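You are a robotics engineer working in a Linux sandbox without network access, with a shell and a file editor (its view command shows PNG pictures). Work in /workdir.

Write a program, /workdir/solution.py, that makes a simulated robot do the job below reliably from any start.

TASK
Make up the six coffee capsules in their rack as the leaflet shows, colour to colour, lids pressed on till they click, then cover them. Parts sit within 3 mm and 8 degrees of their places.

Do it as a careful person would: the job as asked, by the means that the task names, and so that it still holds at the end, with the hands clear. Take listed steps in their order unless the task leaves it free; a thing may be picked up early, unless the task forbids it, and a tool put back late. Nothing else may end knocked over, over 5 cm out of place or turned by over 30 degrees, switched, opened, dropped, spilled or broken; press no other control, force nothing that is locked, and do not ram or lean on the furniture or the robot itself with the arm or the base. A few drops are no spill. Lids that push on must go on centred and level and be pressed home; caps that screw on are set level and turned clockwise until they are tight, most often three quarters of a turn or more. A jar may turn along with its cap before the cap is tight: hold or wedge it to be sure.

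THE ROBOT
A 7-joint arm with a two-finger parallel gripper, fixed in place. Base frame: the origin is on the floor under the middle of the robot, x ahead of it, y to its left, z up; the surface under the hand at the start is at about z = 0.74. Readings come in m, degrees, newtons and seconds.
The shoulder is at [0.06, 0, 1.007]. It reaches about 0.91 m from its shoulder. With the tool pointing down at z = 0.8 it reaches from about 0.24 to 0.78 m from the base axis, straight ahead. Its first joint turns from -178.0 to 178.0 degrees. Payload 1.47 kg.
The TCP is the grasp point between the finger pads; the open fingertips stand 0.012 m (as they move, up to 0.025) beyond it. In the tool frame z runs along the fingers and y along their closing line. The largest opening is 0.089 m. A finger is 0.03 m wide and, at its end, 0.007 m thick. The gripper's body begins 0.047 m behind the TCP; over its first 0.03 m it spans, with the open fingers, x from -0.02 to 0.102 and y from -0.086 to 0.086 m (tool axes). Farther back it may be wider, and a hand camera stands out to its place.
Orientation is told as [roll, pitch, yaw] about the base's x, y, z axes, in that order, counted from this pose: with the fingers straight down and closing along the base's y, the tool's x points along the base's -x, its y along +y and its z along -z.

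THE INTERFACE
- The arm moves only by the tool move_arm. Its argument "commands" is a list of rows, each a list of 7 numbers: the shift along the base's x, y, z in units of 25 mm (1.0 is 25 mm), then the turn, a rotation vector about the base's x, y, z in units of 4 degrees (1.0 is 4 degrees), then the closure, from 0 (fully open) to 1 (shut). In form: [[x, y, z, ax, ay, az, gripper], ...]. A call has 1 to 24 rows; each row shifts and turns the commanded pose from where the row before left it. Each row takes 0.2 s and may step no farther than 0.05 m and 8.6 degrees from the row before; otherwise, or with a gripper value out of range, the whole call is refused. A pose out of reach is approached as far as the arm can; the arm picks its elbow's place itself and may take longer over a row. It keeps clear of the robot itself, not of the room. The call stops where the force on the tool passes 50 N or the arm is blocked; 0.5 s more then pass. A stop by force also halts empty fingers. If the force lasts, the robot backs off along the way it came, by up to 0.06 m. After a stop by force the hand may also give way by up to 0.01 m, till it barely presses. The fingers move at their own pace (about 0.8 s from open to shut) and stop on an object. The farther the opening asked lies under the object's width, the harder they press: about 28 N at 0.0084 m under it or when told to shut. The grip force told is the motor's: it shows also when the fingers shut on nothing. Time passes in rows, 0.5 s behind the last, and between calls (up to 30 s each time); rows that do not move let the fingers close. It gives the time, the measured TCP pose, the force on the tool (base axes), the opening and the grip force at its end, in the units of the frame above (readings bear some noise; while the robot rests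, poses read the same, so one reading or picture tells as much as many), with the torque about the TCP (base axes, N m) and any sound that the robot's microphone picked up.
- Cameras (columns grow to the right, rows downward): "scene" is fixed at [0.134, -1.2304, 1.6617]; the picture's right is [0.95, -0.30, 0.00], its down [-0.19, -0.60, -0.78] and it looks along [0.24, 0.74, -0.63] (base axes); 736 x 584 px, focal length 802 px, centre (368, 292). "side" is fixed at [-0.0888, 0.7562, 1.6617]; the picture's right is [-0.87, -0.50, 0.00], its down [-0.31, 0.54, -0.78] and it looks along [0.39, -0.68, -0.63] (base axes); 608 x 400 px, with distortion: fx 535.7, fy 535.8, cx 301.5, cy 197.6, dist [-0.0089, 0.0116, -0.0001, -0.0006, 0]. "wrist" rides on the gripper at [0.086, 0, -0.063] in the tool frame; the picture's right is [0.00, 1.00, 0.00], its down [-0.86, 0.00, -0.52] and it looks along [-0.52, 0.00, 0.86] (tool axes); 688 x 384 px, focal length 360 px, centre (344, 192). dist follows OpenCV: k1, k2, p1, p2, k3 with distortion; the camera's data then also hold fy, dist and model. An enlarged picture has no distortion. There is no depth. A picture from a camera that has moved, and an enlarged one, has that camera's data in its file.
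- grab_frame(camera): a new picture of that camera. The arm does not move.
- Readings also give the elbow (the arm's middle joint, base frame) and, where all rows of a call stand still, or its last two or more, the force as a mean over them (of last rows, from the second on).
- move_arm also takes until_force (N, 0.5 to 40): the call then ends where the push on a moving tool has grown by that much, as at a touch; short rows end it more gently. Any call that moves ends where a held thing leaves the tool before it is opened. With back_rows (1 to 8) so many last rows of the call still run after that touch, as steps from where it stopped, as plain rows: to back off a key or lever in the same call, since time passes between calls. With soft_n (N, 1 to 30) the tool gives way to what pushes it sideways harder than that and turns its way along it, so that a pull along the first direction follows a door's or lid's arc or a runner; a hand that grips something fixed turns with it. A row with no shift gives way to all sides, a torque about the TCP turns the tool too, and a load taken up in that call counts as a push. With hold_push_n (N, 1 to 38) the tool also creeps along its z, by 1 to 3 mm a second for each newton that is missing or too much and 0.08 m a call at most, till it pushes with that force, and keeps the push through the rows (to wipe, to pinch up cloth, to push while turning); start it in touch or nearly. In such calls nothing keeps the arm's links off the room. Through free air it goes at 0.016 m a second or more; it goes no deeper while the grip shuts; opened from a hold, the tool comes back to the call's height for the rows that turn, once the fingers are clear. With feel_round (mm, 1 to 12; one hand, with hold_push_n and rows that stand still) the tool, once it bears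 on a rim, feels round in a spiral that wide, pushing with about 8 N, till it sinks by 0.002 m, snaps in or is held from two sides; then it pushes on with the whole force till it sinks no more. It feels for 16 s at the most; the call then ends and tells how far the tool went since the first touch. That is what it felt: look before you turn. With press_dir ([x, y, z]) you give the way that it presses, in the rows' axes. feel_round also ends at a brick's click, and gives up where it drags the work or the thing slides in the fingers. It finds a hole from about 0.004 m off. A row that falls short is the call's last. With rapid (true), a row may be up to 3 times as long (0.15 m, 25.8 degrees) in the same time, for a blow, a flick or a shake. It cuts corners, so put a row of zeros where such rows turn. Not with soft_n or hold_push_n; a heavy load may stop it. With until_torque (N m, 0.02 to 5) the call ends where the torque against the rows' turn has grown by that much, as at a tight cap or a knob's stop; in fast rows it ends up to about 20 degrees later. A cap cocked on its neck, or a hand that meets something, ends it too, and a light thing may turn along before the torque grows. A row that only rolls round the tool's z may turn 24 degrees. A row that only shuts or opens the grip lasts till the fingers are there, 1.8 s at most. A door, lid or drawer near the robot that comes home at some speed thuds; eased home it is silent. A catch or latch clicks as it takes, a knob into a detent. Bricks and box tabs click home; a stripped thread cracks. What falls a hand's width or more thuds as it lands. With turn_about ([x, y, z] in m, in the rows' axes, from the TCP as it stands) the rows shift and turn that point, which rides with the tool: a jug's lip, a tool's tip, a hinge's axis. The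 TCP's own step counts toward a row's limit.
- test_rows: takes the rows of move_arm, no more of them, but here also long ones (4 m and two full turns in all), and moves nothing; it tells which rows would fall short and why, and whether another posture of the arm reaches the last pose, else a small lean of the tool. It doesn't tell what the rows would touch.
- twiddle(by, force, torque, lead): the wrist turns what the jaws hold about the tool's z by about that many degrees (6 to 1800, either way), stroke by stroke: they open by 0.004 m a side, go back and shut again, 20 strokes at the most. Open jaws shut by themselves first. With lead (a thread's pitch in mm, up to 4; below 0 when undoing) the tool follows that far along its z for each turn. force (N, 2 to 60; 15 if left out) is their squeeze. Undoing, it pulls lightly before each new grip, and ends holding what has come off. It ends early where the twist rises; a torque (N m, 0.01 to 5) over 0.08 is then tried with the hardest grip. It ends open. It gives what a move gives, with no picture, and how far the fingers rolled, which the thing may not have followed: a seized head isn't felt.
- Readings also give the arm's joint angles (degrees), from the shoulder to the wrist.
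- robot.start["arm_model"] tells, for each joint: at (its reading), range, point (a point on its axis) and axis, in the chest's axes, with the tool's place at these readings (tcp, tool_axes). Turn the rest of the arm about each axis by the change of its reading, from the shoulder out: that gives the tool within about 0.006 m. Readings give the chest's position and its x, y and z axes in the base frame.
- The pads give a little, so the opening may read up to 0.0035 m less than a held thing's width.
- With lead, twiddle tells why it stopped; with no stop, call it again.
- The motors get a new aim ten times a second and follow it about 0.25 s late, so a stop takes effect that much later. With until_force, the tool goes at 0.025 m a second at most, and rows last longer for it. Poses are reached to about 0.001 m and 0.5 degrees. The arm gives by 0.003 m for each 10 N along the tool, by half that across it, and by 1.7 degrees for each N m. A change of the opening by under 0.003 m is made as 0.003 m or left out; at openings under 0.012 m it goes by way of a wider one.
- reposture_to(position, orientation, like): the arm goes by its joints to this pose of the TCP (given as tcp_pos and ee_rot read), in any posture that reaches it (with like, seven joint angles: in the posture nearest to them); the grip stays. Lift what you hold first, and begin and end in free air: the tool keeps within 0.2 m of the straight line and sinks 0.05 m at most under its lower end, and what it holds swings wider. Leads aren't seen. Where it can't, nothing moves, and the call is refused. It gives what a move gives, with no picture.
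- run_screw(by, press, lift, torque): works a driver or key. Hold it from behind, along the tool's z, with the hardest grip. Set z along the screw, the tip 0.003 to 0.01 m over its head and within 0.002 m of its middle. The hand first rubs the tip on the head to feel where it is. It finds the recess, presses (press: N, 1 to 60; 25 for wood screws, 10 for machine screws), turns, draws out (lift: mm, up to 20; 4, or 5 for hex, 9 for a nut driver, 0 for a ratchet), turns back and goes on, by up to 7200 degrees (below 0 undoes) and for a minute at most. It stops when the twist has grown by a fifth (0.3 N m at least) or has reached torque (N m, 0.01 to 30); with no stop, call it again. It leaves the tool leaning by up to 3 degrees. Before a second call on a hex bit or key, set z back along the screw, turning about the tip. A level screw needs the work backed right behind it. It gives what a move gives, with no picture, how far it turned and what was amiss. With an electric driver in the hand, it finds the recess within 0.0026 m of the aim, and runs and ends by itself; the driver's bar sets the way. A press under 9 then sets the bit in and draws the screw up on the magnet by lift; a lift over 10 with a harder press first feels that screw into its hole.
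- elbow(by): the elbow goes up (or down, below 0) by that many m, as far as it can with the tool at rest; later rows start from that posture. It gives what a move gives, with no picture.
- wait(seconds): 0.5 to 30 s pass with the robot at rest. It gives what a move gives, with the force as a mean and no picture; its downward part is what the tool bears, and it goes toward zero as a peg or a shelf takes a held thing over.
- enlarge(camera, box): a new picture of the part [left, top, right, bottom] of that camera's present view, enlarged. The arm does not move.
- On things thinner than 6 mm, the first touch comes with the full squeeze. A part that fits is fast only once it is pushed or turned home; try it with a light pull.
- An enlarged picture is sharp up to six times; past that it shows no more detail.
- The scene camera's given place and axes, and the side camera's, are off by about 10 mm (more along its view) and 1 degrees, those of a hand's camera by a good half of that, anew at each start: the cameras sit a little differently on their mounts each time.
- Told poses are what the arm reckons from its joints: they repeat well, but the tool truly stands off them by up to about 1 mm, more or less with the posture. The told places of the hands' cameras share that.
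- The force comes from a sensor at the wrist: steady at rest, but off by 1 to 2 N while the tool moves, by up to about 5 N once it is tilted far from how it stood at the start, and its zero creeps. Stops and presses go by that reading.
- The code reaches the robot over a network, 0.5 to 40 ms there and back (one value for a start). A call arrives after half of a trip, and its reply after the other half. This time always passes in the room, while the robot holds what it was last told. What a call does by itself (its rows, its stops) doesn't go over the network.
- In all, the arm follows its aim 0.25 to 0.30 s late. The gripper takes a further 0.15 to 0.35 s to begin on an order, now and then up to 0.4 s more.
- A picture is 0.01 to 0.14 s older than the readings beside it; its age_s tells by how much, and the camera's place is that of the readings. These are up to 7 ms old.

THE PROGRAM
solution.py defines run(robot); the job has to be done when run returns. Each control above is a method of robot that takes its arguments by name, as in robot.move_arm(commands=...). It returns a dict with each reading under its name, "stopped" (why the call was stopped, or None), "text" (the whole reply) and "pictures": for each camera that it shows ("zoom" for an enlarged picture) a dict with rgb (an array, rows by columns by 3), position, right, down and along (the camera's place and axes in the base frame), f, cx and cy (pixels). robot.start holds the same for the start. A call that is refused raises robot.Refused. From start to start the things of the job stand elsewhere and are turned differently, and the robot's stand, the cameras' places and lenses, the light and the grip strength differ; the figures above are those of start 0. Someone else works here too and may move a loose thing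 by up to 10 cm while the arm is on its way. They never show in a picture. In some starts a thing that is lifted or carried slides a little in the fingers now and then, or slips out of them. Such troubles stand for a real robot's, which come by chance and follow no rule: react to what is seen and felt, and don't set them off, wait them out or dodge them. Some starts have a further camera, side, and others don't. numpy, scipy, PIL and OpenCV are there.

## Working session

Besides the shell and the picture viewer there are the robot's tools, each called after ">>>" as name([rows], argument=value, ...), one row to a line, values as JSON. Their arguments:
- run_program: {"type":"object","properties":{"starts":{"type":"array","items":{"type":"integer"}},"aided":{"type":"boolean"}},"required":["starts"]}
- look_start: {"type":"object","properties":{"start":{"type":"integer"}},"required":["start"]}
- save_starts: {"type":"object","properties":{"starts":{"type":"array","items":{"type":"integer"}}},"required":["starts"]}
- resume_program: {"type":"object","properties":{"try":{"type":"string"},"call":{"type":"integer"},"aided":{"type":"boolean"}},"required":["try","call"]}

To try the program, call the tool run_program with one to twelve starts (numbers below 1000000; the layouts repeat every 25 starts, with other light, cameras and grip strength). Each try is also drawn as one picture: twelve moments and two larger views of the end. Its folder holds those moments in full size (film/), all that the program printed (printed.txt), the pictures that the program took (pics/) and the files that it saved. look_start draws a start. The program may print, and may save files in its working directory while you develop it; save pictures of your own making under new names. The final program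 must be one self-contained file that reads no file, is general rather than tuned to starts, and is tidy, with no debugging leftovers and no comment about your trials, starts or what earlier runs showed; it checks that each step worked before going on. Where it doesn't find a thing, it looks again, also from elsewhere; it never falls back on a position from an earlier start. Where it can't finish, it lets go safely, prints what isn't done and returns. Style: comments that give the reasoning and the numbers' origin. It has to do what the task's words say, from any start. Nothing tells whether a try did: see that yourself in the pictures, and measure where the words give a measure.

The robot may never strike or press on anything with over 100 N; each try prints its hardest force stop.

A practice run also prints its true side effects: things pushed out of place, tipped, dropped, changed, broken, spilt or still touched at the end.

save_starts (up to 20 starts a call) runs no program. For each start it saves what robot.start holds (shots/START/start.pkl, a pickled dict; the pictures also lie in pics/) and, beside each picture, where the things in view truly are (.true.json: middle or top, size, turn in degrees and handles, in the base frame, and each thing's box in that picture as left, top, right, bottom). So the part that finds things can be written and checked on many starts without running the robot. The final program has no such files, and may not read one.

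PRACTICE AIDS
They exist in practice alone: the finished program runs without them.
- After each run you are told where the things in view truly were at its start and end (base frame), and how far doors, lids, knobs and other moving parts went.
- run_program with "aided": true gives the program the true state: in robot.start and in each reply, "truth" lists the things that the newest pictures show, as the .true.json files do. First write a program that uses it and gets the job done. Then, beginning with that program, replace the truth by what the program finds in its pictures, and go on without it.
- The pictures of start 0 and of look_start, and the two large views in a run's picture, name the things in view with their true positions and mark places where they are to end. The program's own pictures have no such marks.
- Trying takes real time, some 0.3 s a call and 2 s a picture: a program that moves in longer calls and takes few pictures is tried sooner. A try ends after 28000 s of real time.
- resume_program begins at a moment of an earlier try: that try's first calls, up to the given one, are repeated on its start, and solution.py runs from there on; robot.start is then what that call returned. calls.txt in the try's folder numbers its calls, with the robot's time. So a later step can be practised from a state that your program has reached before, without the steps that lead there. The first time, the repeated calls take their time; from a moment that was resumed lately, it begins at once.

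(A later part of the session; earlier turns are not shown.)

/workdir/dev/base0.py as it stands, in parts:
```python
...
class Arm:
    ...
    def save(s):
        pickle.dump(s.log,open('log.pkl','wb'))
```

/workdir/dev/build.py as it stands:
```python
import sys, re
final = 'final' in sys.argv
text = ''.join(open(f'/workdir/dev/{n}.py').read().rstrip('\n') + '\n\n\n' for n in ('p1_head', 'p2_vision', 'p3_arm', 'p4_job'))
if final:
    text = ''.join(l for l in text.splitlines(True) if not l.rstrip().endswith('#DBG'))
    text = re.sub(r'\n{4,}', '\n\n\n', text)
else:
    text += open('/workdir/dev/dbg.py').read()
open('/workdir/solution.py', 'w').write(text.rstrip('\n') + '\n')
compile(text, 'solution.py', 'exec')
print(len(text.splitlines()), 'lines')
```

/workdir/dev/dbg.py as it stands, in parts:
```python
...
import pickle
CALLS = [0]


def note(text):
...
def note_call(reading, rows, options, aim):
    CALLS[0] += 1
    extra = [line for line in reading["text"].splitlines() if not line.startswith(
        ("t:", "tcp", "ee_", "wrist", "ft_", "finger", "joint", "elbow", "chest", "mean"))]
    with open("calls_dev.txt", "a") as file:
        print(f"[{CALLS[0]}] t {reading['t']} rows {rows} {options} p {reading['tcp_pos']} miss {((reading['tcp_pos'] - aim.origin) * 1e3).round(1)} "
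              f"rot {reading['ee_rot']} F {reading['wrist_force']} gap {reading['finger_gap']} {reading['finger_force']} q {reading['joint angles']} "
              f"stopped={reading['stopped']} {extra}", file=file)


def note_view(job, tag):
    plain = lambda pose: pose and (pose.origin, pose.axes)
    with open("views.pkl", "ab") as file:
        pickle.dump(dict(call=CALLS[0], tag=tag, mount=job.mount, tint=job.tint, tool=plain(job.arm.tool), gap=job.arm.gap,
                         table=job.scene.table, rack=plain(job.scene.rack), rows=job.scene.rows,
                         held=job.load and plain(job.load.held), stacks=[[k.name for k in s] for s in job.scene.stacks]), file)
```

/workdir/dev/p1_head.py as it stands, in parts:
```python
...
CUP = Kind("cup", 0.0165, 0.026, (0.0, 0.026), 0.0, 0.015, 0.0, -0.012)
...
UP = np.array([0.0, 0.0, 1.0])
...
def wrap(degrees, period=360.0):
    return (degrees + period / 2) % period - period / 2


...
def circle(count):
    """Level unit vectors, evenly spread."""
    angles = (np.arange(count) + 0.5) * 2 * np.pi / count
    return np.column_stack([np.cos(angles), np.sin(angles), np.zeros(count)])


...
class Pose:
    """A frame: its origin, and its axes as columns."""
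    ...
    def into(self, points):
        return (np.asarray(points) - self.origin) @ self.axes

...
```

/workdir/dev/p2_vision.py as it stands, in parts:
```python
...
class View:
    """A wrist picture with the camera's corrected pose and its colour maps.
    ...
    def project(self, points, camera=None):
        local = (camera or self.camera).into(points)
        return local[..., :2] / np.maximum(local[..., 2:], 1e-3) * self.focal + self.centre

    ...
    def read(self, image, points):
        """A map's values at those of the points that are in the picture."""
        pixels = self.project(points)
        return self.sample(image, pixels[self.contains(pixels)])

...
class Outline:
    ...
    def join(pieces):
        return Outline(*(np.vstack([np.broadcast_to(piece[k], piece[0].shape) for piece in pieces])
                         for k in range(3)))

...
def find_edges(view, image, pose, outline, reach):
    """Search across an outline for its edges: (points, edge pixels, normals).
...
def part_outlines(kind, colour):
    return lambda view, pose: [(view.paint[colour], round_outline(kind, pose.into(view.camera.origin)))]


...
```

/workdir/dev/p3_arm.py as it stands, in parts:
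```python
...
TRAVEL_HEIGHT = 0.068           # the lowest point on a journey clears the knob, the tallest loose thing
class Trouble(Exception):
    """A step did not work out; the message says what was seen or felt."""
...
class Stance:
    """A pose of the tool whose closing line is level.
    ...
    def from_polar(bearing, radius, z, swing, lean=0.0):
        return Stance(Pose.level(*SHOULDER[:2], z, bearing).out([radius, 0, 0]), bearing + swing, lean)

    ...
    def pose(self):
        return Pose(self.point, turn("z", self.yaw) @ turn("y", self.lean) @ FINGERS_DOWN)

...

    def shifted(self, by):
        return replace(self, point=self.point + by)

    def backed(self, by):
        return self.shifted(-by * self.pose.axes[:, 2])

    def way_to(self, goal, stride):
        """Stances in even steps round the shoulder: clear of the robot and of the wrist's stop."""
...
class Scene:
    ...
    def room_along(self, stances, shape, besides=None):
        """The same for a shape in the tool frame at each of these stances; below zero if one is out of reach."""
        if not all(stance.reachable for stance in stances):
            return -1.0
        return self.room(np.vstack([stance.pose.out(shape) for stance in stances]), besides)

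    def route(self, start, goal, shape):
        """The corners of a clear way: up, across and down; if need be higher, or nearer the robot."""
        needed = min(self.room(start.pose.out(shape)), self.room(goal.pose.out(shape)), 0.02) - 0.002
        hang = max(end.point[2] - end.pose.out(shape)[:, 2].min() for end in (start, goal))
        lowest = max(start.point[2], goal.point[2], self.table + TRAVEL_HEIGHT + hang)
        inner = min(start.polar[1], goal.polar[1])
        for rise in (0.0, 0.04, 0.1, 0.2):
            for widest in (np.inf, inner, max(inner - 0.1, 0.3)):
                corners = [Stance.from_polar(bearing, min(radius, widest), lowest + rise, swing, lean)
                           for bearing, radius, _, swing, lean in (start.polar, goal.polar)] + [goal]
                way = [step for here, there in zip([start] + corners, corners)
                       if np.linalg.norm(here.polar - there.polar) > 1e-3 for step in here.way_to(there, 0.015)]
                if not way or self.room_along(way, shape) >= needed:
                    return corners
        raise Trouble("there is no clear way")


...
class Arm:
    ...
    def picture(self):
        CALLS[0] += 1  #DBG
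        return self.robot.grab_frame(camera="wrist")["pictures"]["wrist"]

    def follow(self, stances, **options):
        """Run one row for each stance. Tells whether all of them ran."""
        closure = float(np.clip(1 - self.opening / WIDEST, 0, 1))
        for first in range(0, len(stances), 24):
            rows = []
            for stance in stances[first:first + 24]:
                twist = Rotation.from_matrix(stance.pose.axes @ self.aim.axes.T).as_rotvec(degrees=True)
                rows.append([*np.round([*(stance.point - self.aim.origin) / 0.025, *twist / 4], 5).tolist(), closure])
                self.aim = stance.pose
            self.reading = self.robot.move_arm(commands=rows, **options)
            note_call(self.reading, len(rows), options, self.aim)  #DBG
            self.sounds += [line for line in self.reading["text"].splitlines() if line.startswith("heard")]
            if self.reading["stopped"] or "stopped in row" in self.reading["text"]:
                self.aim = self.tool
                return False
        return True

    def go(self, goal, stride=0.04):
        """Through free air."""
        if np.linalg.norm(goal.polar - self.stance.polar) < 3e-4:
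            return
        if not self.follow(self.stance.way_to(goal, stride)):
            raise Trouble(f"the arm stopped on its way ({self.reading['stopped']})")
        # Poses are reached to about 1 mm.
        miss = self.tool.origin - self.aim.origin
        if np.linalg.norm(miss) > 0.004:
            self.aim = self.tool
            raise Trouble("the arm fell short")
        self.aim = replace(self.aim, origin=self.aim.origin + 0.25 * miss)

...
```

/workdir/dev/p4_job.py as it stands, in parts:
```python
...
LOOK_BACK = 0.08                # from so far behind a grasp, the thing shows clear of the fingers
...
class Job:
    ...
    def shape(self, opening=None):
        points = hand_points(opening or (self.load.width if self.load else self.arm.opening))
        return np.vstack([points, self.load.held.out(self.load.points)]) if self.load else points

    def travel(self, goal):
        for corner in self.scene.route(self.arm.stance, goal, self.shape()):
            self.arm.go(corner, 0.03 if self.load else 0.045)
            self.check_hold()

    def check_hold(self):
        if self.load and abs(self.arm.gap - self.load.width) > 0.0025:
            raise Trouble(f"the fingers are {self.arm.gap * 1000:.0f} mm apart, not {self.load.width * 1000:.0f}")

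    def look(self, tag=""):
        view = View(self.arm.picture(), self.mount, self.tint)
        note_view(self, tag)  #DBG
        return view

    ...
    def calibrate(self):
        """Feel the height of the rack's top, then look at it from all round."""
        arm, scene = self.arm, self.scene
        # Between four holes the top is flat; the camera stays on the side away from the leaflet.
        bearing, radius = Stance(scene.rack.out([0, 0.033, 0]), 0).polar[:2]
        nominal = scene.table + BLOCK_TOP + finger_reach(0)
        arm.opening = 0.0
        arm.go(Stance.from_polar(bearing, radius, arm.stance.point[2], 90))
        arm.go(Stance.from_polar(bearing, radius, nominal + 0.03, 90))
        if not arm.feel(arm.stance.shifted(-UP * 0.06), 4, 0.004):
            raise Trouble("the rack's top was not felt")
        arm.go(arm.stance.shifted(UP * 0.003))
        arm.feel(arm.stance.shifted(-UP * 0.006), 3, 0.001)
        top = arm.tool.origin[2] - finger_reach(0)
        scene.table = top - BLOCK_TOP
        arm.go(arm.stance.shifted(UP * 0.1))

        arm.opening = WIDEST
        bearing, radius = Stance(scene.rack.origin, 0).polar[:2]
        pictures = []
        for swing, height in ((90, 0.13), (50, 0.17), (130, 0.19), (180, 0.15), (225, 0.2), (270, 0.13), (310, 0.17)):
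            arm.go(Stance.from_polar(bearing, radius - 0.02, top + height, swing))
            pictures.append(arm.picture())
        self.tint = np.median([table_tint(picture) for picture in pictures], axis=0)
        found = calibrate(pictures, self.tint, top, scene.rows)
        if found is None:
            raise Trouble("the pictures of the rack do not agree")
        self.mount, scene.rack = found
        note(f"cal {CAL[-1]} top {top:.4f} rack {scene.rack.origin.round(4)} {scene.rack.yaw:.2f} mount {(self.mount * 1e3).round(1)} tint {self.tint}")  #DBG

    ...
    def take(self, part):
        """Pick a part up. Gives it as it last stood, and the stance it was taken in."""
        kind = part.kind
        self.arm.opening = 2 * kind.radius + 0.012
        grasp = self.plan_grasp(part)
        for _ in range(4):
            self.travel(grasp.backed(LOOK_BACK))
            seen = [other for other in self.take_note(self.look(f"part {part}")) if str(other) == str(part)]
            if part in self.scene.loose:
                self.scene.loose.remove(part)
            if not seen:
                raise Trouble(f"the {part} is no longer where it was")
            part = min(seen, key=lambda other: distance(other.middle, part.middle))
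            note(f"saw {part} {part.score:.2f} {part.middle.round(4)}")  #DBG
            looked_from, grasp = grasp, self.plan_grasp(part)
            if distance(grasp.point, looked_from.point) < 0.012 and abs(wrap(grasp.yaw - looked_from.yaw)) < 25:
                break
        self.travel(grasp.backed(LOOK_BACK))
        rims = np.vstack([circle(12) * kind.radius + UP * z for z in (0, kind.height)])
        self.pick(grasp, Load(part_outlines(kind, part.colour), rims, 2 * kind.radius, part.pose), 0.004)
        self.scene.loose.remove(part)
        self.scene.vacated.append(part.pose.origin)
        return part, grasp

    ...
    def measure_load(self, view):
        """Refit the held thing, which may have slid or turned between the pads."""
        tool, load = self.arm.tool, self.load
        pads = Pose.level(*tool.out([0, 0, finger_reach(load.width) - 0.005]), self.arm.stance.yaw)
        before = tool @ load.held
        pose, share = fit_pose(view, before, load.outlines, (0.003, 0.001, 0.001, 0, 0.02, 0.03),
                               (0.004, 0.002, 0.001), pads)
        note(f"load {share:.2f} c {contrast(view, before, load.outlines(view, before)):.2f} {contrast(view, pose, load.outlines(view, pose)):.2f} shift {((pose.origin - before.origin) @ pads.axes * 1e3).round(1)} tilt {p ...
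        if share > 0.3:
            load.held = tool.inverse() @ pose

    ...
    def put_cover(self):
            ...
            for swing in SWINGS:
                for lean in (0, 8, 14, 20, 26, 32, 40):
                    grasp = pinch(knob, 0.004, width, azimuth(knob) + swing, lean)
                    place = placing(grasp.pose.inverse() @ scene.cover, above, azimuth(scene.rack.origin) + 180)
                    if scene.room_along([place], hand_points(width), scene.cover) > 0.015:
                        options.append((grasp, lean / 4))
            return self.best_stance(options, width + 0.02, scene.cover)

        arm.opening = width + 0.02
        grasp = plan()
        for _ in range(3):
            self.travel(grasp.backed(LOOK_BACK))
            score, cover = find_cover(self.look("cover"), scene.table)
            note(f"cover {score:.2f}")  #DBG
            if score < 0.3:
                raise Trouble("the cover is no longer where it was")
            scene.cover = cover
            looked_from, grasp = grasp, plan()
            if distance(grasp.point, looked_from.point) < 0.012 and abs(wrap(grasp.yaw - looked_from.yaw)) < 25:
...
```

>>> run_program(starts=[0])

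```text
start 0: the program ran to its end; ended at 96 s after 86 calls; force stops 0; side effects: cap cup3 is still touched; picture: runs/009_start0/film.png
truly, at the start (base frame, m): red capsule cup middle [0.425, 0.173, 0.753], turned 86.0 degrees; red coffee pad middle [0.322, 0.054, 0.749], turned 12.0 degrees; red capsule cup middle [0.569, -0.007, 0.753], turned 32.0 degrees; red coffee pad middle [0.628, 0.064, 0.749], turned -147.0 degrees; gold capsule cup middle [0.438, 0.031, 0.753], turned -86.0 degrees; gold coffee pad middle [0.227, -0.245, 0.749], turned 164.0 degrees; gold capsule cup middle [0.287, -0.09, 0.753], turned -67.0 degrees; gold coffee pad middle [0.356, 0.109, 0.749], turned -95.0 degrees; teal capsule cup middle [0.503, 0.159, 0.753], turned -46.0 degrees; teal coffee pad middle [0.397, 0.275, 0.749], turned -163.0 degrees; teal capsule cup middle [0.593, -0.192, 0.753], turned 50.0 degrees; teal coffee pad middle [0.377, -0.012, 0.749], turned -59.0 degrees; clear cover middle [0.536, -0.569, 0.769], turned 87.0 degrees; red capsule lid middle [0.431, -0.394, 0.745], turned 23.0 degrees; red capsule lid middle [0.306, -0.398, 0.745], turned 90.0 degrees; gold capsule lid middle [0.308, -0.487, 0.745], turned -178.0 degrees
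truly, at the end (base frame, m): red capsule cup middle [0.425, 0.173, 0.753], turned 86.0 degrees; red coffee pad middle [0.322, 0.054, 0.749], turned 12.0 degrees; red capsule cup middle [0.569, -0.007, 0.753], turned 32.0 degrees; red coffee pad middle [0.628, 0.064, 0.749], turned -147.0 degrees; gold capsule cup middle [0.438, 0.031, 0.753], turned -86.0 degrees; gold coffee pad middle [0.227, -0.245, 0.749], turned 164.0 degrees; gold capsule cup middle [0.478, -0.201, 0.791], turned -92.0 degrees; gold coffee pad middle [0.356, 0.109, 0.749], turned -95.0 degrees; teal capsule cup middle [0.503, 0.159, 0.753], turned -46.0 degrees; teal coffee pad middle [0.397, 0.275, 0.749], turned -163.0 degrees; teal capsule cup middle [0.593, -0.192, 0.753], turned 50.0 degrees; teal coffee pad middle [0.377, -0.012, 0.749], turned -59.0 degrees; clear cover middle [0.536, -0.569, 0.769], turned 87.0 degrees; red capsule lid middle [0.431, -0.394, 0.745], turned 23.0 degrees; red capsule lid middle [0.306, -0.398, 0.745], turned 90.0 degrees; gold capsule lid middle [0.308, -0.487, 0.745], turned -178.0 degrees
cup: the fingers are 29 mm apart, not 33
cup: the cup does not go in
Not done: still holding
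```

```bash
cd /workdir/runs/009_start0; wc -l ../../solution.py ../../dev/p*.py; cut -c1-260 dev.txt; tail -n +28 calls_dev.txt | cut -c1-330
```

```text
  1277 ../../solution.py
   138 ../../dev/p1_head.py
   400 ../../dev/p2_vision.py
   277 ../../dev/p3_arm.py
   430 ../../dev/p4_job.py
  2522 total
[4] rack score 0.99
[24] cal (7, np.float64(0.18166870247333908)) top 0.7620 rack [ 0.4464 -0.2001  0.762 ] 0.56 mount [ 2.4 -5.1 -6.4  1.7 -0.5  0.4] tint [170.92 160.16 130.4 ]
[46] survey cover 0.62 leaflet 0.7781252264976501 18 teal lid 0.94 [ 0.311 -0.22 ], red lid 0.89 [ 0.434 -0.394], red lid 0.89 [ 0.308 -0.398], gold lid 0.89 [ 0.311 -0.487], gold lid 0.86 [ 0.512 -0.406], gold pad 0.84 [ 0.228 -0.246], teal lid 0.83 [ 0.381 -
[46] == gold cup -> 3
[46] stance [-21.852   0.247   0.78  180.      0.   ] room 0.049
[49] saw gold cup 0.93 [ 0.2881 -0.0909  0.7528]
[49] stance [-21.728   0.246   0.78  180.      0.   ] room 0.050
[54] TROUBLE the fingers are 29 mm apart, not 33
[58] == gold cup -> 3
[58] stance [-21.728   0.246   0.78  180.      0.   ] room 0.050
[62] saw gold cup 0.94 [ 0.2937 -0.0078  0.7528]
[62] stance [ -1.917   0.234   0.78  180.      0.   ] room 0.019
[65] saw gold cup 0.92 [ 0.2946 -0.0079  0.7528]
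[65] stance [ -1.924   0.235   0.78  180.      0.   ] room 0.019
[71] stance [-25.635   0.462   0.822 180.      0.3  ] room 0.035
[74] load 0.69 c 0.63 0.68 shift [ 2.5 -0.3 -2.6] tilt 0.2 yaw -0.0
[74] track 0.68 [ 0.  -0.1  0. ] 0.01
[76] insert cup sunk 3.0 of 12.0 force [0.2 0.3 0.6]
[78] load 0.85 c 0.70 0.72 shift [ 0.2  0.2 -0.3] tilt 0.5 yaw 0.0
[78] track 0.67 [ 0.1 -0.2  0. ] 0.02
[80] insert cup sunk 3.4 of 12.0 force [0.2 0.  0.5]
[82] load 0.75 c 0.76 0.72 shift [-0.   0.1 -0.3] tilt 0.3 yaw 0.0
[82] track 0.66 [0.2 0.1 0. ] 0.01
[84] insert cup sunk 3.8 of 12.0 force [0.  0.3 0.6]
[85] TROUBLE the cup does not go in
[41] t 46.7 rows 4 {} p [0.2136, -0.407, 1.1197] miss [ 0.3  0.3 -0.1] rot [0.0, 0.1, 20.9] F [0.0, 0.3, -0.1] gap 0.0889 0.0 q [-60.4, -7.6, -8.1, 100.0, -1.2, 87.5, 90.7] stopped=None []
[42] t 47.5 rows 1 {} p [0.2136, -0.407, 1.1197] miss [ 0.3  0.3 -0.1] rot [0.0, 0.1, 20.9] F [0.0, 0.2, 0.0] gap 0.0889 0.0 q [-60.4, -7.6, -8.1, 100.0, -1.2, 87.5, 90.7] stopped=None []
[44] t 49.1 rows 4 {} p [0.08, -0.4345, 1.1195] miss [ 0.1  0.2 -0.3] rot [0.1, 0.0, 3.0] F [0.3, 0.6, 0.2] gap 0.0889 0.1 q [-74.5, -7.7, -11.7, 100.1, -1.5, 87.6, 91.0] stopped=None []
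[45] t 50.6 rows 1 {} p [0.0805, -0.4346, 1.1197] miss [ 0.6  0.1 -0.1] rot [0.1, 0.1, 3.1] F [0.4, 0.1, -0.1] gap 0.0889 0.1 q [-74.4, -7.7, -11.7, 100.0, -1.6, 87.6, 91.0] stopped=None []
[47] t 56.7 rows 20 {} p [0.2885, -0.0919, 1.1196] miss [-0.4 -0.1 -0.2] rot [0.2, 0.3, 158.5] F [0.4, 0.1, 0.0] gap 0.0449 0.0 q [-24.2, -43.7, 1.5, 128.0, 0.8, 95.3, -1.6] stopped=None []
[48] t 58.6 rows 6 {} p [0.2885, -0.0918, 0.8599] miss [-0.4 -0.  -0.2] rot [0.1, 0.2, 158.4] F [0.1, -0.2, 0.1] gap 0.0452 0.1 q [-20.1, -38.7, -2.0, 168.9, -1.8, 49.6, 1.1] stopped=None []
[50] t 59.9 rows 1 {} p [0.2879, -0.0906, 0.8598] miss [-0.2  0.3 -0.3] rot [0.1, 0.3, 158.4] F [0.4, 0.0, 0.1] gap 0.0449 0.0 q [-20.0, -39.1, -1.8, 169.2, -1.7, 49.6, 1.3] stopped=None []
[51] t 60.6 rows 1 {} p [0.2878, -0.0906, 0.8598] miss [-0.3  0.3 -0.3] rot [0.1, 0.2, 158.4] F [0.3, 0.1, 0.0] gap 0.0449 0.2 q [-20.0, -39.1, -1.8, 169.1, -1.7, 49.7, 1.3] stopped=None []
[52] t 61.6 rows 2 {} p [0.2881, -0.0907, 0.8148] miss [ 0.   0.2 -0.3] rot [0.1, 0.2, 158.4] F [-0.3, 0.1, 0.2] gap 0.0449 0.0 q [-20.0, -29.8, -2.1, 172.6, -1.9, 37.1, 1.3] stopped=None []
[53] t 63.5 rows 7 {'until_force': 4} p [0.2879, -0.0905, 0.7802] miss [-0.2  0.4  0.1] rot [0.1, 0.2, 158.4] F [0.3, 0.1, -0.1] gap 0.0449 0.1 q [-19.9, -20.2, -2.3, 174.1, -2.0, 25.9, 1.3] stopped=None []
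[54] t 64.7 rows 1 {} p [0.2879, -0.0905, 0.7802] miss [-0.2  0.4  0.1] rot [0.1, 0.2, 158.4] F [0.3, 0.2, 0.0] gap 0.0289 0.0 q [-19.9, -20.2, -2.3, 174.1, -2.0, 25.9, 1.3] stopped=None []
[56] t 66.2 rows 1 {} p [0.2879, -0.0905, 0.7802] miss [-0.2  0.4  0.1] rot [0.1, 0.2, 158.4] F [0.2, 0.3, 0.0] gap 0.0601 0.1 q [-19.9, -20.2, -2.3, 174.1, -2.0, 25.9, 1.3] stopped=None []
[57] t 67.2 rows 2 {} p [0.2879, -0.0907, 0.8407] miss [-0.2  0.2  0.6] rot [0.1, 0.4, 158.4] F [0.0, 0.2, -0.1] gap 0.0601 0.2 q [-19.9, -35.8, -2.1, 171.0, -2.0, 44.5, 1.4] stopped=None []
[59] t 68.9 rows 1 {} p [0.2879, -0.0907, 0.86] miss [-0.1  0.1 -0.1] rot [0.1, 0.2, 158.4] F [0.0, 0.1, 0.1] gap 0.0452 0.0 q [-19.8, -39.0, -2.0, 169.1, -1.9, 49.7, 1.4] stopped=None []
[60] t 69.7 rows 1 {} p [0.2878, -0.0907, 0.8599] miss [-0.3  0.2 -0.2] rot [0.1, 0.2, 158.4] F [0.1, 0.1, 0.2] gap 0.0452 0.2 q [-19.8, -39.0, -2.0, 169.1, -1.9, 49.7, 1.4] stopped=None []
[61] t 70.4 rows 1 {} p [0.2878, -0.0907, 0.8599] miss [-0.3  0.2 -0.2] rot [0.1, 0.2, 158.4] F [0.0, 0.2, 0.1] gap 0.0452 0.1 q [-19.8, -39.0, -2.0, 169.1, -1.9, 49.7, 1.4] stopped=None []
[63] t 72.1 rows 3 {} p [0.2934, -0.008, 0.8601] miss [-0.3 -0.2  0. ] rot [0.3, 0.2, 178.2] F [0.1, 0.2, 0.0] gap 0.0452 0.0 q [-5.0, -42.8, 3.9, 171.0, 3.1, 51.5, -2.2] stopped=None []
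[64] t 72.8 rows 1 {} p [0.2938, -0.0082, 0.8603] miss [ 0.1 -0.4  0.2] rot [0.1, 0.3, 178.0] F [0.0, 0.2, 0.0] gap 0.0452 0.0 q [-5.1, -42.8, 3.7, 170.9, 3.1, 51.5, -2.4] stopped=None []
[66] t 74.1 rows 1 {} p [0.2948, -0.0088, 0.8603] miss [ 0.2 -0.9  0.1] rot [0.1, 0.3, 178.0] F [0.1, 0.3, -0.1] gap 0.0452 0.0 q [-5.2, -42.4, 3.7, 170.8, 3.1, 51.4, -2.4] stopped=None []
[67] t 74.8 rows 1 {} p [0.2948, -0.0087, 0.8603] miss [ 0.2 -0.8  0.2] rot [0.1, 0.3, 178.0] F [0.3, 0.4, -0.1] gap 0.0452 0.0 q [-5.2, -42.5, 3.7, 170.8, 3.1, 51.4, -2.4] stopped=None []
[68] t 75.8 rows 2 {} p [0.2946, -0.0083, 0.8153] miss [ 0.  -0.4  0.2] rot [0.0, 0.1, 178.1] F [-0.1, 0.1, 0.0] gap 0.0452 0.0 q [-5.0, -33.2, 4.0, 174.5, 3.5, 38.6, -2.4] stopped=None []
[69] t 77.9 rows 8 {'until_force': 4} p [0.2949, -0.0077, 0.7799] miss [ 0.3  0.2 -0.2] rot [0.0, 0.2, 178.0] F [0.2, 0.1, 0.1] gap 0.0449 0.0 q [-4.9, -22.8, 4.3, 176.1, 3.7, 26.5, -2.3] stopped=None []
[70] t 79.3 rows 1 {} p [0.2949, -0.0076, 0.7801] miss [0.3 0.3 0. ] rot [0.0, 0.3, 178.1] F [0.1, 0.2, 0.2] gap 0.0328 18.8 q [-4.9, -22.9, 4.4, 176.1, 3.7, 26.5, -2.2] stopped=None []
[71] t 80.6 rows 4 {} p [0.2949, -0.0077, 0.848] miss [ 0.3  0.2 -0.1] rot [0.1, 0.3, 178.0] F [0.3, 0.1, 0.1] gap 0.0328 18.4 q [-4.9, -40.4, 3.7, 172.0, 3.1, 48.1, -2.2] stopped=None []
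[72] t 83.4 rows 10 {} p [0.4769, -0.2007, 0.8474] miss [ 0.2 -0.8 -0.8] rot [0.2, 0.2, 154.7] F [0.2, 0.3, -0.2] gap 0.0328 18.2 q [-19.2, 8.3, -6.5, 128.3, 1.0, 43.2, -1.1] stopped=None []
[73] t 84.3 rows 2 {} p [0.4768, -0.2004, 0.8145] miss [ 0.1 -0.5  0.2] rot [0.2, 0.3, 154.8] F [0.1, 0.1, -0.1] gap 0.0328 18.1 q [-19.3, 12.2, -6.3, 129.7, 1.8, 37.9, -1.7] stopped=None []
[75] t 85.1 rows 1 {} p [0.4787, -0.2008, 0.8086] miss [-0.   0.6 -0.3] rot [0.2, 0.6, 154.8] F [0.3, 0.1, -0.3] gap 0.0328 18.0 q [-19.4, 13.1, -6.2, 129.8, 2.1, 36.6, -1.9] stopped=None []
[76] t 87.0 rows 11 {'until_force': 4} p [0.4791, -0.2012, 0.8019] miss [0.4 0.2 9. ] rot [0.2, 0.7, 154.8] F [0.2, 0.3, 0.6] gap 0.0328 18.4 q [-19.4, 14.0, -6.2, 129.9, 2.3, 35.5, -2.0] stopped=stopped in row 7: the force on the tool changed by as much as was asked; the commanded pose now lies on the row's line, as far along a
[77] t 88.0 rows 2 {} p [0.4783, -0.2016, 0.8165] miss [-0.4 -0.2 -0.4] rot [0.0, 0.1, 154.0] F [0.1, 0.2, -0.1] gap 0.0328 18.1 q [-19.4, 12.3, -6.4, 129.1, 2.2, 38.6, -1.3] stopped=None []
[79] t 88.8 rows 1 {} p [0.4787, -0.2016, 0.8092] miss [-0.3 -0.2  0.1] rot [-0.1, 0.4, 154.0] F [0.3, -0.3, 0.3] gap 0.0328 18.3 q [-19.4, 13.1, -6.3, 129.6, 2.5, 37.0, -1.6] stopped=None []
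[80] t 90.9 rows 11 {'until_force': 4} p [0.4792, -0.2018, 0.8017] miss [ 0.2 -0.4  8.6] rot [-0.1, 0.5, 154.0] F [0.2, 0.0, 0.5] gap 0.0328 18.4 q [-19.5, 14.1, -6.2, 129.7, 2.7, 35.7, -1.8] stopped=stopped in row 8: the force on the tool changed by as much as was asked; the commanded pose now lies on the row's line, as far alo
[81] t 91.8 rows 2 {} p [0.4782, -0.2003, 0.8168] miss [-0.8  1.1 -0.3] rot [0.0, 0.4, 154.6] F [0.1, 0.2, -0.3] gap 0.0328 18.5 q [-19.3, 12.0, -6.3, 129.5, 2.2, 38.1, -1.8] stopped=None []
[83] t 92.6 rows 1 {} p [0.4789, -0.2007, 0.8093] miss [-0.2  0.5 -0.1] rot [-0.1, 0.4, 154.5] F [0.1, 0.1, -0.1] gap 0.0328 18.5 q [-19.4, 13.1, -6.3, 129.6, 2.5, 36.9, -2.0] stopped=None []
[84] t 94.8 rows 11 {'until_force': 4} p [0.4792, -0.2008, 0.8016] miss [0.1 0.4 8.2] rot [-0.1, 0.4, 154.5] F [0.0, 0.3, 0.6] gap 0.0328 18.7 q [-19.4, 14.1, -6.2, 129.7, 2.7, 35.8, -2.1] stopped=stopped in row 8: the force on the tool changed by as much as was asked; the commanded pose now lies on the row's line, as far along 
[85] t 95.7 rows 2 {} p [0.4792, -0.2014, 0.8176] miss [ 0.1 -0.2  0.2] rot [-0.1, 0.9, 154.5] F [0.2, 0.1, 0.0] gap 0.0328 18.2 q [-19.3, 11.9, -6.4, 129.7, 2.4, 37.6, -1.9] stopped=None []
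```

```bash
cd /workdir/dev
cat > lib.py <<'EOF'
import pickle, json, glob, os, sys, time
from PIL import Image
_d='/workdir/dev/'
exec(''.join(open(_d+n+'.py').read()+'\n' for n in ('p1_head','p2_vision','p3_arm','p4_job')))
def note(*a): pass
def picture(run,call):
    b=f'/workdir/runs/{run}/pics/{call:03d}_wrist'
    j=json.load(open(b+'.json')); j['rgb']=np.array(Image.open(b+'.png').convert('RGB')); return j
def entries(run):
    out=[]
    with open(f'/workdir/runs/{run}/views.pkl','rb') as f:
        while True:
            try: e=pickle.load(f)
            except EOFError: return out
            e['run']=run
            for k in ('tool','rack','held'): e[k]=e[k] and Pose(*e[k])
            out.append(e)
def view(e): return View(picture(e['run'],e['call']),e['mount'],e['tint'])
def runs(pat): return sorted((os.path.basename(p) for p in glob.glob(f'/workdir/runs/{pat}')),key=lambda s:(s[:3],int(s.split('start')[1])))
def crop(v,box,k,marks=(),img=None):
    im=np.asarray(v.picture['rgb'] if img is None else img)
    im=cv2.resize(np.ascontiguousarray(im[box[1]:box[3],box[0]:box[2]]),None,fx=k,fy=k,interpolation=cv2.INTER_CUBIC)
    for px,col in marks:
        for p in px: cv2.circle(im,tuple(np.round((p-box[:2])*k-.5).astype(int).tolist()),1,col,-1)
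    return im
def sheet(ims,n,out='/tmp/a.png'):
    h=max(i.shape[0] for i in ims); w=max(i.shape[1] for i in ims)
    M=np.zeros((h*((len(ims)+n-1)//n),w*n,3),np.uint8)
    for k,i in enumerate(ims): M[h*(k//n):h*(k//n)+i.shape[0],w*(k%n):w*(k%n)+i.shape[1]]=i
    Image.fromarray(M).save(out)
EOF
cat > /tmp/t.py <<'EOF'
exec(open('/workdir/dev/lib.py').read())
E=[e for e in entries('009_start0') if e['tag'].startswith('hover')]
ims=[]
for e in E[:2]:
    v=view(e); pose=e['tool']@e['held']; (img,o),=part_outlines(CUP,'gold')(v,pose)
    pts,ed,n=find_edges(v,img,pose,o,0.002)
    marks=[(v.project(pose.out(o.points)),(0,255,255)),(ed,(255,0,255))]
    ims+=[crop(v,[264,190,424,360],4,marks),crop(v,[264,190,424,360],4,marks,(np.dstack([img]*3)*200).astype(np.uint8))]
sheet(ims,2)
EOF
python3 /tmp/t.py; cat ../runs/009_start0/pics/074_wrist.json
```

```text
Traceback (most recent call last):
  File "/tmp/t.py", line 5, in <module>
    v=view(e); pose=e['tool']@e['held']; (img,o),=part_outlines(CUP,'gold')(v,pose)
  File "<string>", line 18, in view
  File "<string>", line 8, in picture
FileNotFoundError: [Errno 2] No such file or directory: '/workdir/runs/009_start0/pics/074_wrist.json'
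cat: ../runs/009_start0/pics/074_wrist.json: No such file or directory
```

View /tmp/a.png

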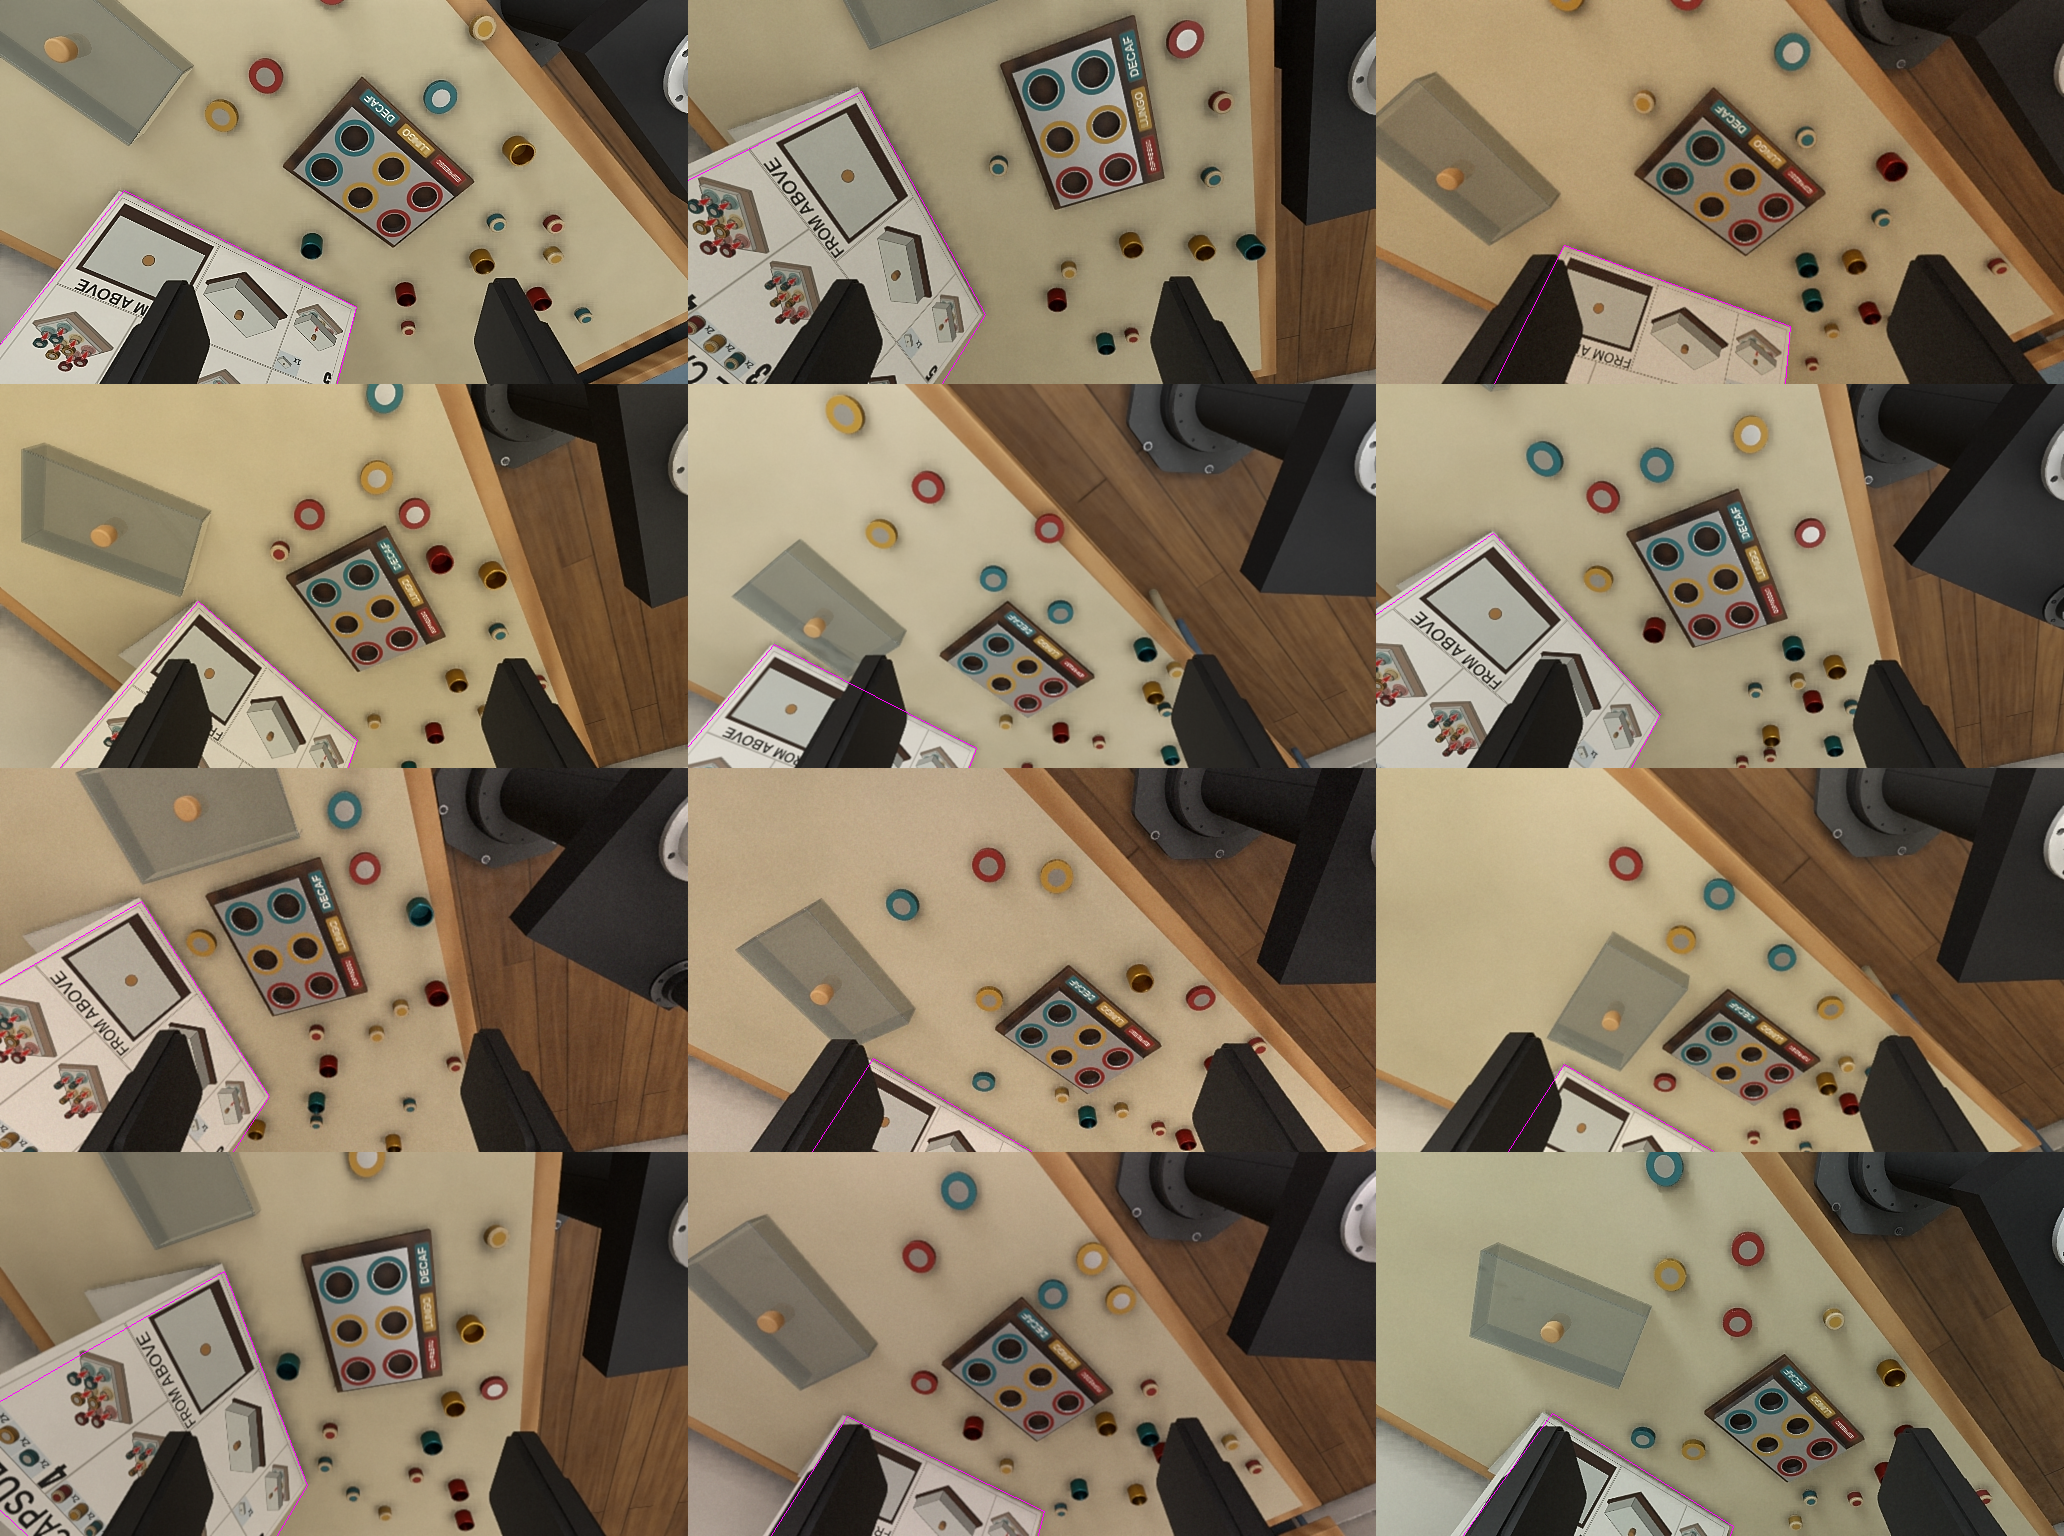

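```bash
cd /workdir/runs/009_start0; ls pics | grep png | tr '\n' ' '; head -8 calls.txt; tail -3 calls.txt; cat pics/$(ls pics | grep json | tail -1); du -sh .; df -h /workdir | tail -1
```

```text
000_scene.png 000_side.png 000_wrist.png 004_wrist.png 014_wrist.png 017_wrist.png 019_wrist.png 021_wrist.png 024_wrist.png 026_wrist.png 028_wrist.png 034_wrist.png 037_wrist.png 040_wrist.png 044_wrist.png 047_wrist.png 051_wrist.png 054_wrist.png 058_wrist.png 065_wrist.png 068_wrist.png 073_wrist.png 076_wrist.png 088_wrist.png 092_wrist.png 097_wrist.png 101_wrist.png 1 1.2 s move_arm
2 2.6 s reposture_to
3 3.4 s move_arm
4 3.4 s grab_frame
5 5.6 s move_arm
6 7.7 s move_arm
7 10.2 s move_arm
8 11.0 s move_arm
84 94.8 s move_arm
85 95.7 s move_arm
86 95.8 s grab_frame
{"position": [0.5558, -0.2364, 0.8828], "right": [-0.4303, -0.9027, -0.0025], "down": [-0.7809, 0.3709, 0.5026], "along": [-0.4527, 0.2182, -0.8645], "f": 360.3, "cx": 344.0, "cy": 192.0, "age_s": 0.044}14M	.
/dev/vda        252G  2.1G   80G   3% /
```

```bash
cd /workdir/dev; python3 - <<'EOF'
s=open('lib.py').read()
s=s.replace("""    b=f'/workdir/runs/{run}/pics/{call:03d}_wrist'
""","""    grabs=[int(l.split()[0]) for l in open(f'/workdir/runs/{run}/calls.txt') if 'grab_frame' in l]
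    files=sorted(glob.glob(f'/workdir/runs/{run}/pics/*_wrist.png'),key=lambda p:int(os.path.basename(p).split('_')[0]))[1:]
    b=files[grabs.index(call)][:-4]
""")
s=s.replace("return j\n","return j\n")
open('lib.py','w').write(s)
EOF
python3 /tmp/t.py
```

```text
(no output)
```

View /tmp/a.png

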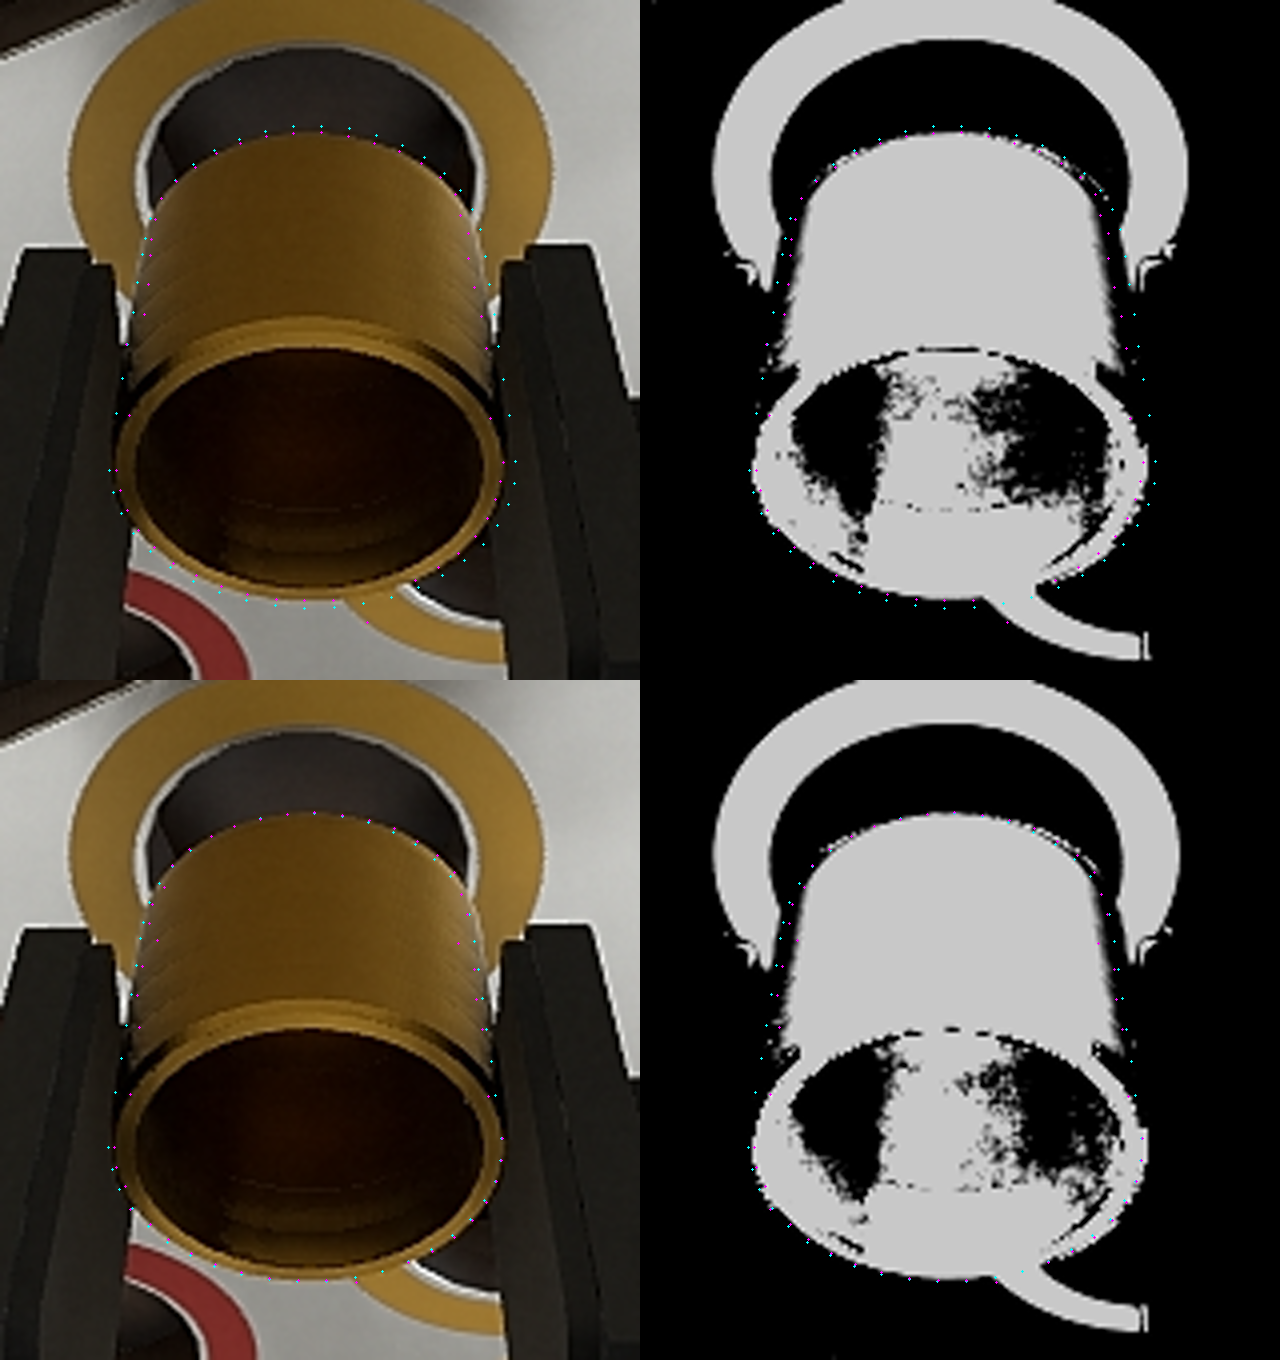

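```bash
cd /workdir/dev; python3 - <<'EOF'
s=open('p4_job.py').read()
old=s[s.index("        for swing, height in ((90, 0.13)"):s.index("        self.tint = np.median(")]
s=s.replace(old,"""        # Turning the hand shows the camera's offset; shifting it shows its turn about the tool.
        for swing, height, aside in ((90, 0.14, 0.05), (70, 0.18, -0.05), (130, 0.2, 0.0), (180, 0.15, 0.06),
                                     (180, 0.17, -0.06), (230, 0.2, 0.0), (270, 0.14, 0.05), (290, 0.18, -0.05)):
            stance = Stance.from_polar(bearing, min(radius, 0.62) - 0.01, top + height, swing)
            arm.go(stance.shifted(stance.pose.axes[:, 1] * aside))
            pictures.append(arm.picture())
""")
s=s.replace("(0.003, 0.001, 0.001, 0, 0.02, 0.03),","(0.003, 0.001, 0, 0, 0, 0.03 * (load.outlines is cover_outlines)),")
s=s.replace("""        self.check_hold()
        arm.go(grasp.shifted(UP * TRAVEL_HEIGHT), 0.02)
        self.check_hold()
""","""        self.check_hold()
        self.look("gripped")  #DBG
        arm.go(grasp.shifted(UP * TRAVEL_HEIGHT), 0.02)
        self.check_hold()
""")
s=s.replace("""                break
        self.travel(grasp.backed(LOOK_BACK))
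""","""                break
        else:
            self.travel(grasp.backed(LOOK_BACK))
""")
s=s.replace("""            note(f"saw {part}""","""            self.name = str(part)  #DBG
            note(f"saw {part}""")
s=s.replace("""        arm.opening = width + 0.02
""","""        arm.opening = width + 0.02
        self.name = "clear cover"  #DBG
""")
open('p4_job.py','w').write(s)
s=open('p3_arm.py').read()
old=s[s.index("                way = [step for here"):s.index('        raise Trouble("there is no clear way")')]
s=s.replace(old,"""                legs = [(here, there) for here, there in zip([start] + corners, corners) if not here.is_near(there)]
                way = [step for here, there in legs for step in here.way_to(there, 0.015)]
                if not way or self.room_along(way, shape) >= needed:
                    return [there for _, there in legs]
""")
s=s.replace("""    def shifted(self, by):""","""    def is_near(self, other):
        turned = np.hypot(wrap(self.yaw - other.yaw), self.lean - other.lean)
        return np.linalg.norm(self.point - other.point) < 0.002 and turned < 1.0

    def shifted(self, by):""")
s=s.replace("""        if np.linalg.norm(goal.polar - self.stance.polar) < 3e-4:
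            return
""","")
s=s.replace("""        return self.robot.grab_frame(camera="wrist")["pictures"]["wrist"]
""","""        reply = self.robot.grab_frame(camera="wrist")
        TRUTH[0] = reply.get("truth")  #DBG
        return reply["pictures"]["wrist"]
""")
s=s.replace("""            if self.reading["stopped"] or "stopped in row" in self.reading["text"]:""","""            if self.reading["stopped"]:""")
open('p3_arm.py','w').write(s)
s=open('dbg.py').read()
s=s.replace("CALLS = [0]\n","CALLS = [0]\nTRUTH = [None]\n")
s=s.replace("held=job.load and","truth=TRUTH[0], name=getattr(job, 'name', ''), held=job.load and")
s=s.replace("""        pickle.dump(""","""        if job.load and TRUTH[0]:
            tool = job.arm.tool
            near = min(TRUTH[0], key=lambda t: np.linalg.norm(np.array(t['centre']) - tool.out([0, 0, 0.025])))
            note(f"   truth {tag}: {near['name']} in tool {(tool.into(near['centre']) * 1e3).round(1)} tilt {near.get('tilt')} yaw {wrap(near['yaw'] - job.arm.stance.yaw):.0f}")
        pickle.dump(""")
s=s.replace('''f"stopped={reading['stopped']} {extra}"''','''f"{[e[:90] for e in extra]}"''')
open('dbg.py','w').write(s)
EOF
python3 build.py
```

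```text
1294 lines
```

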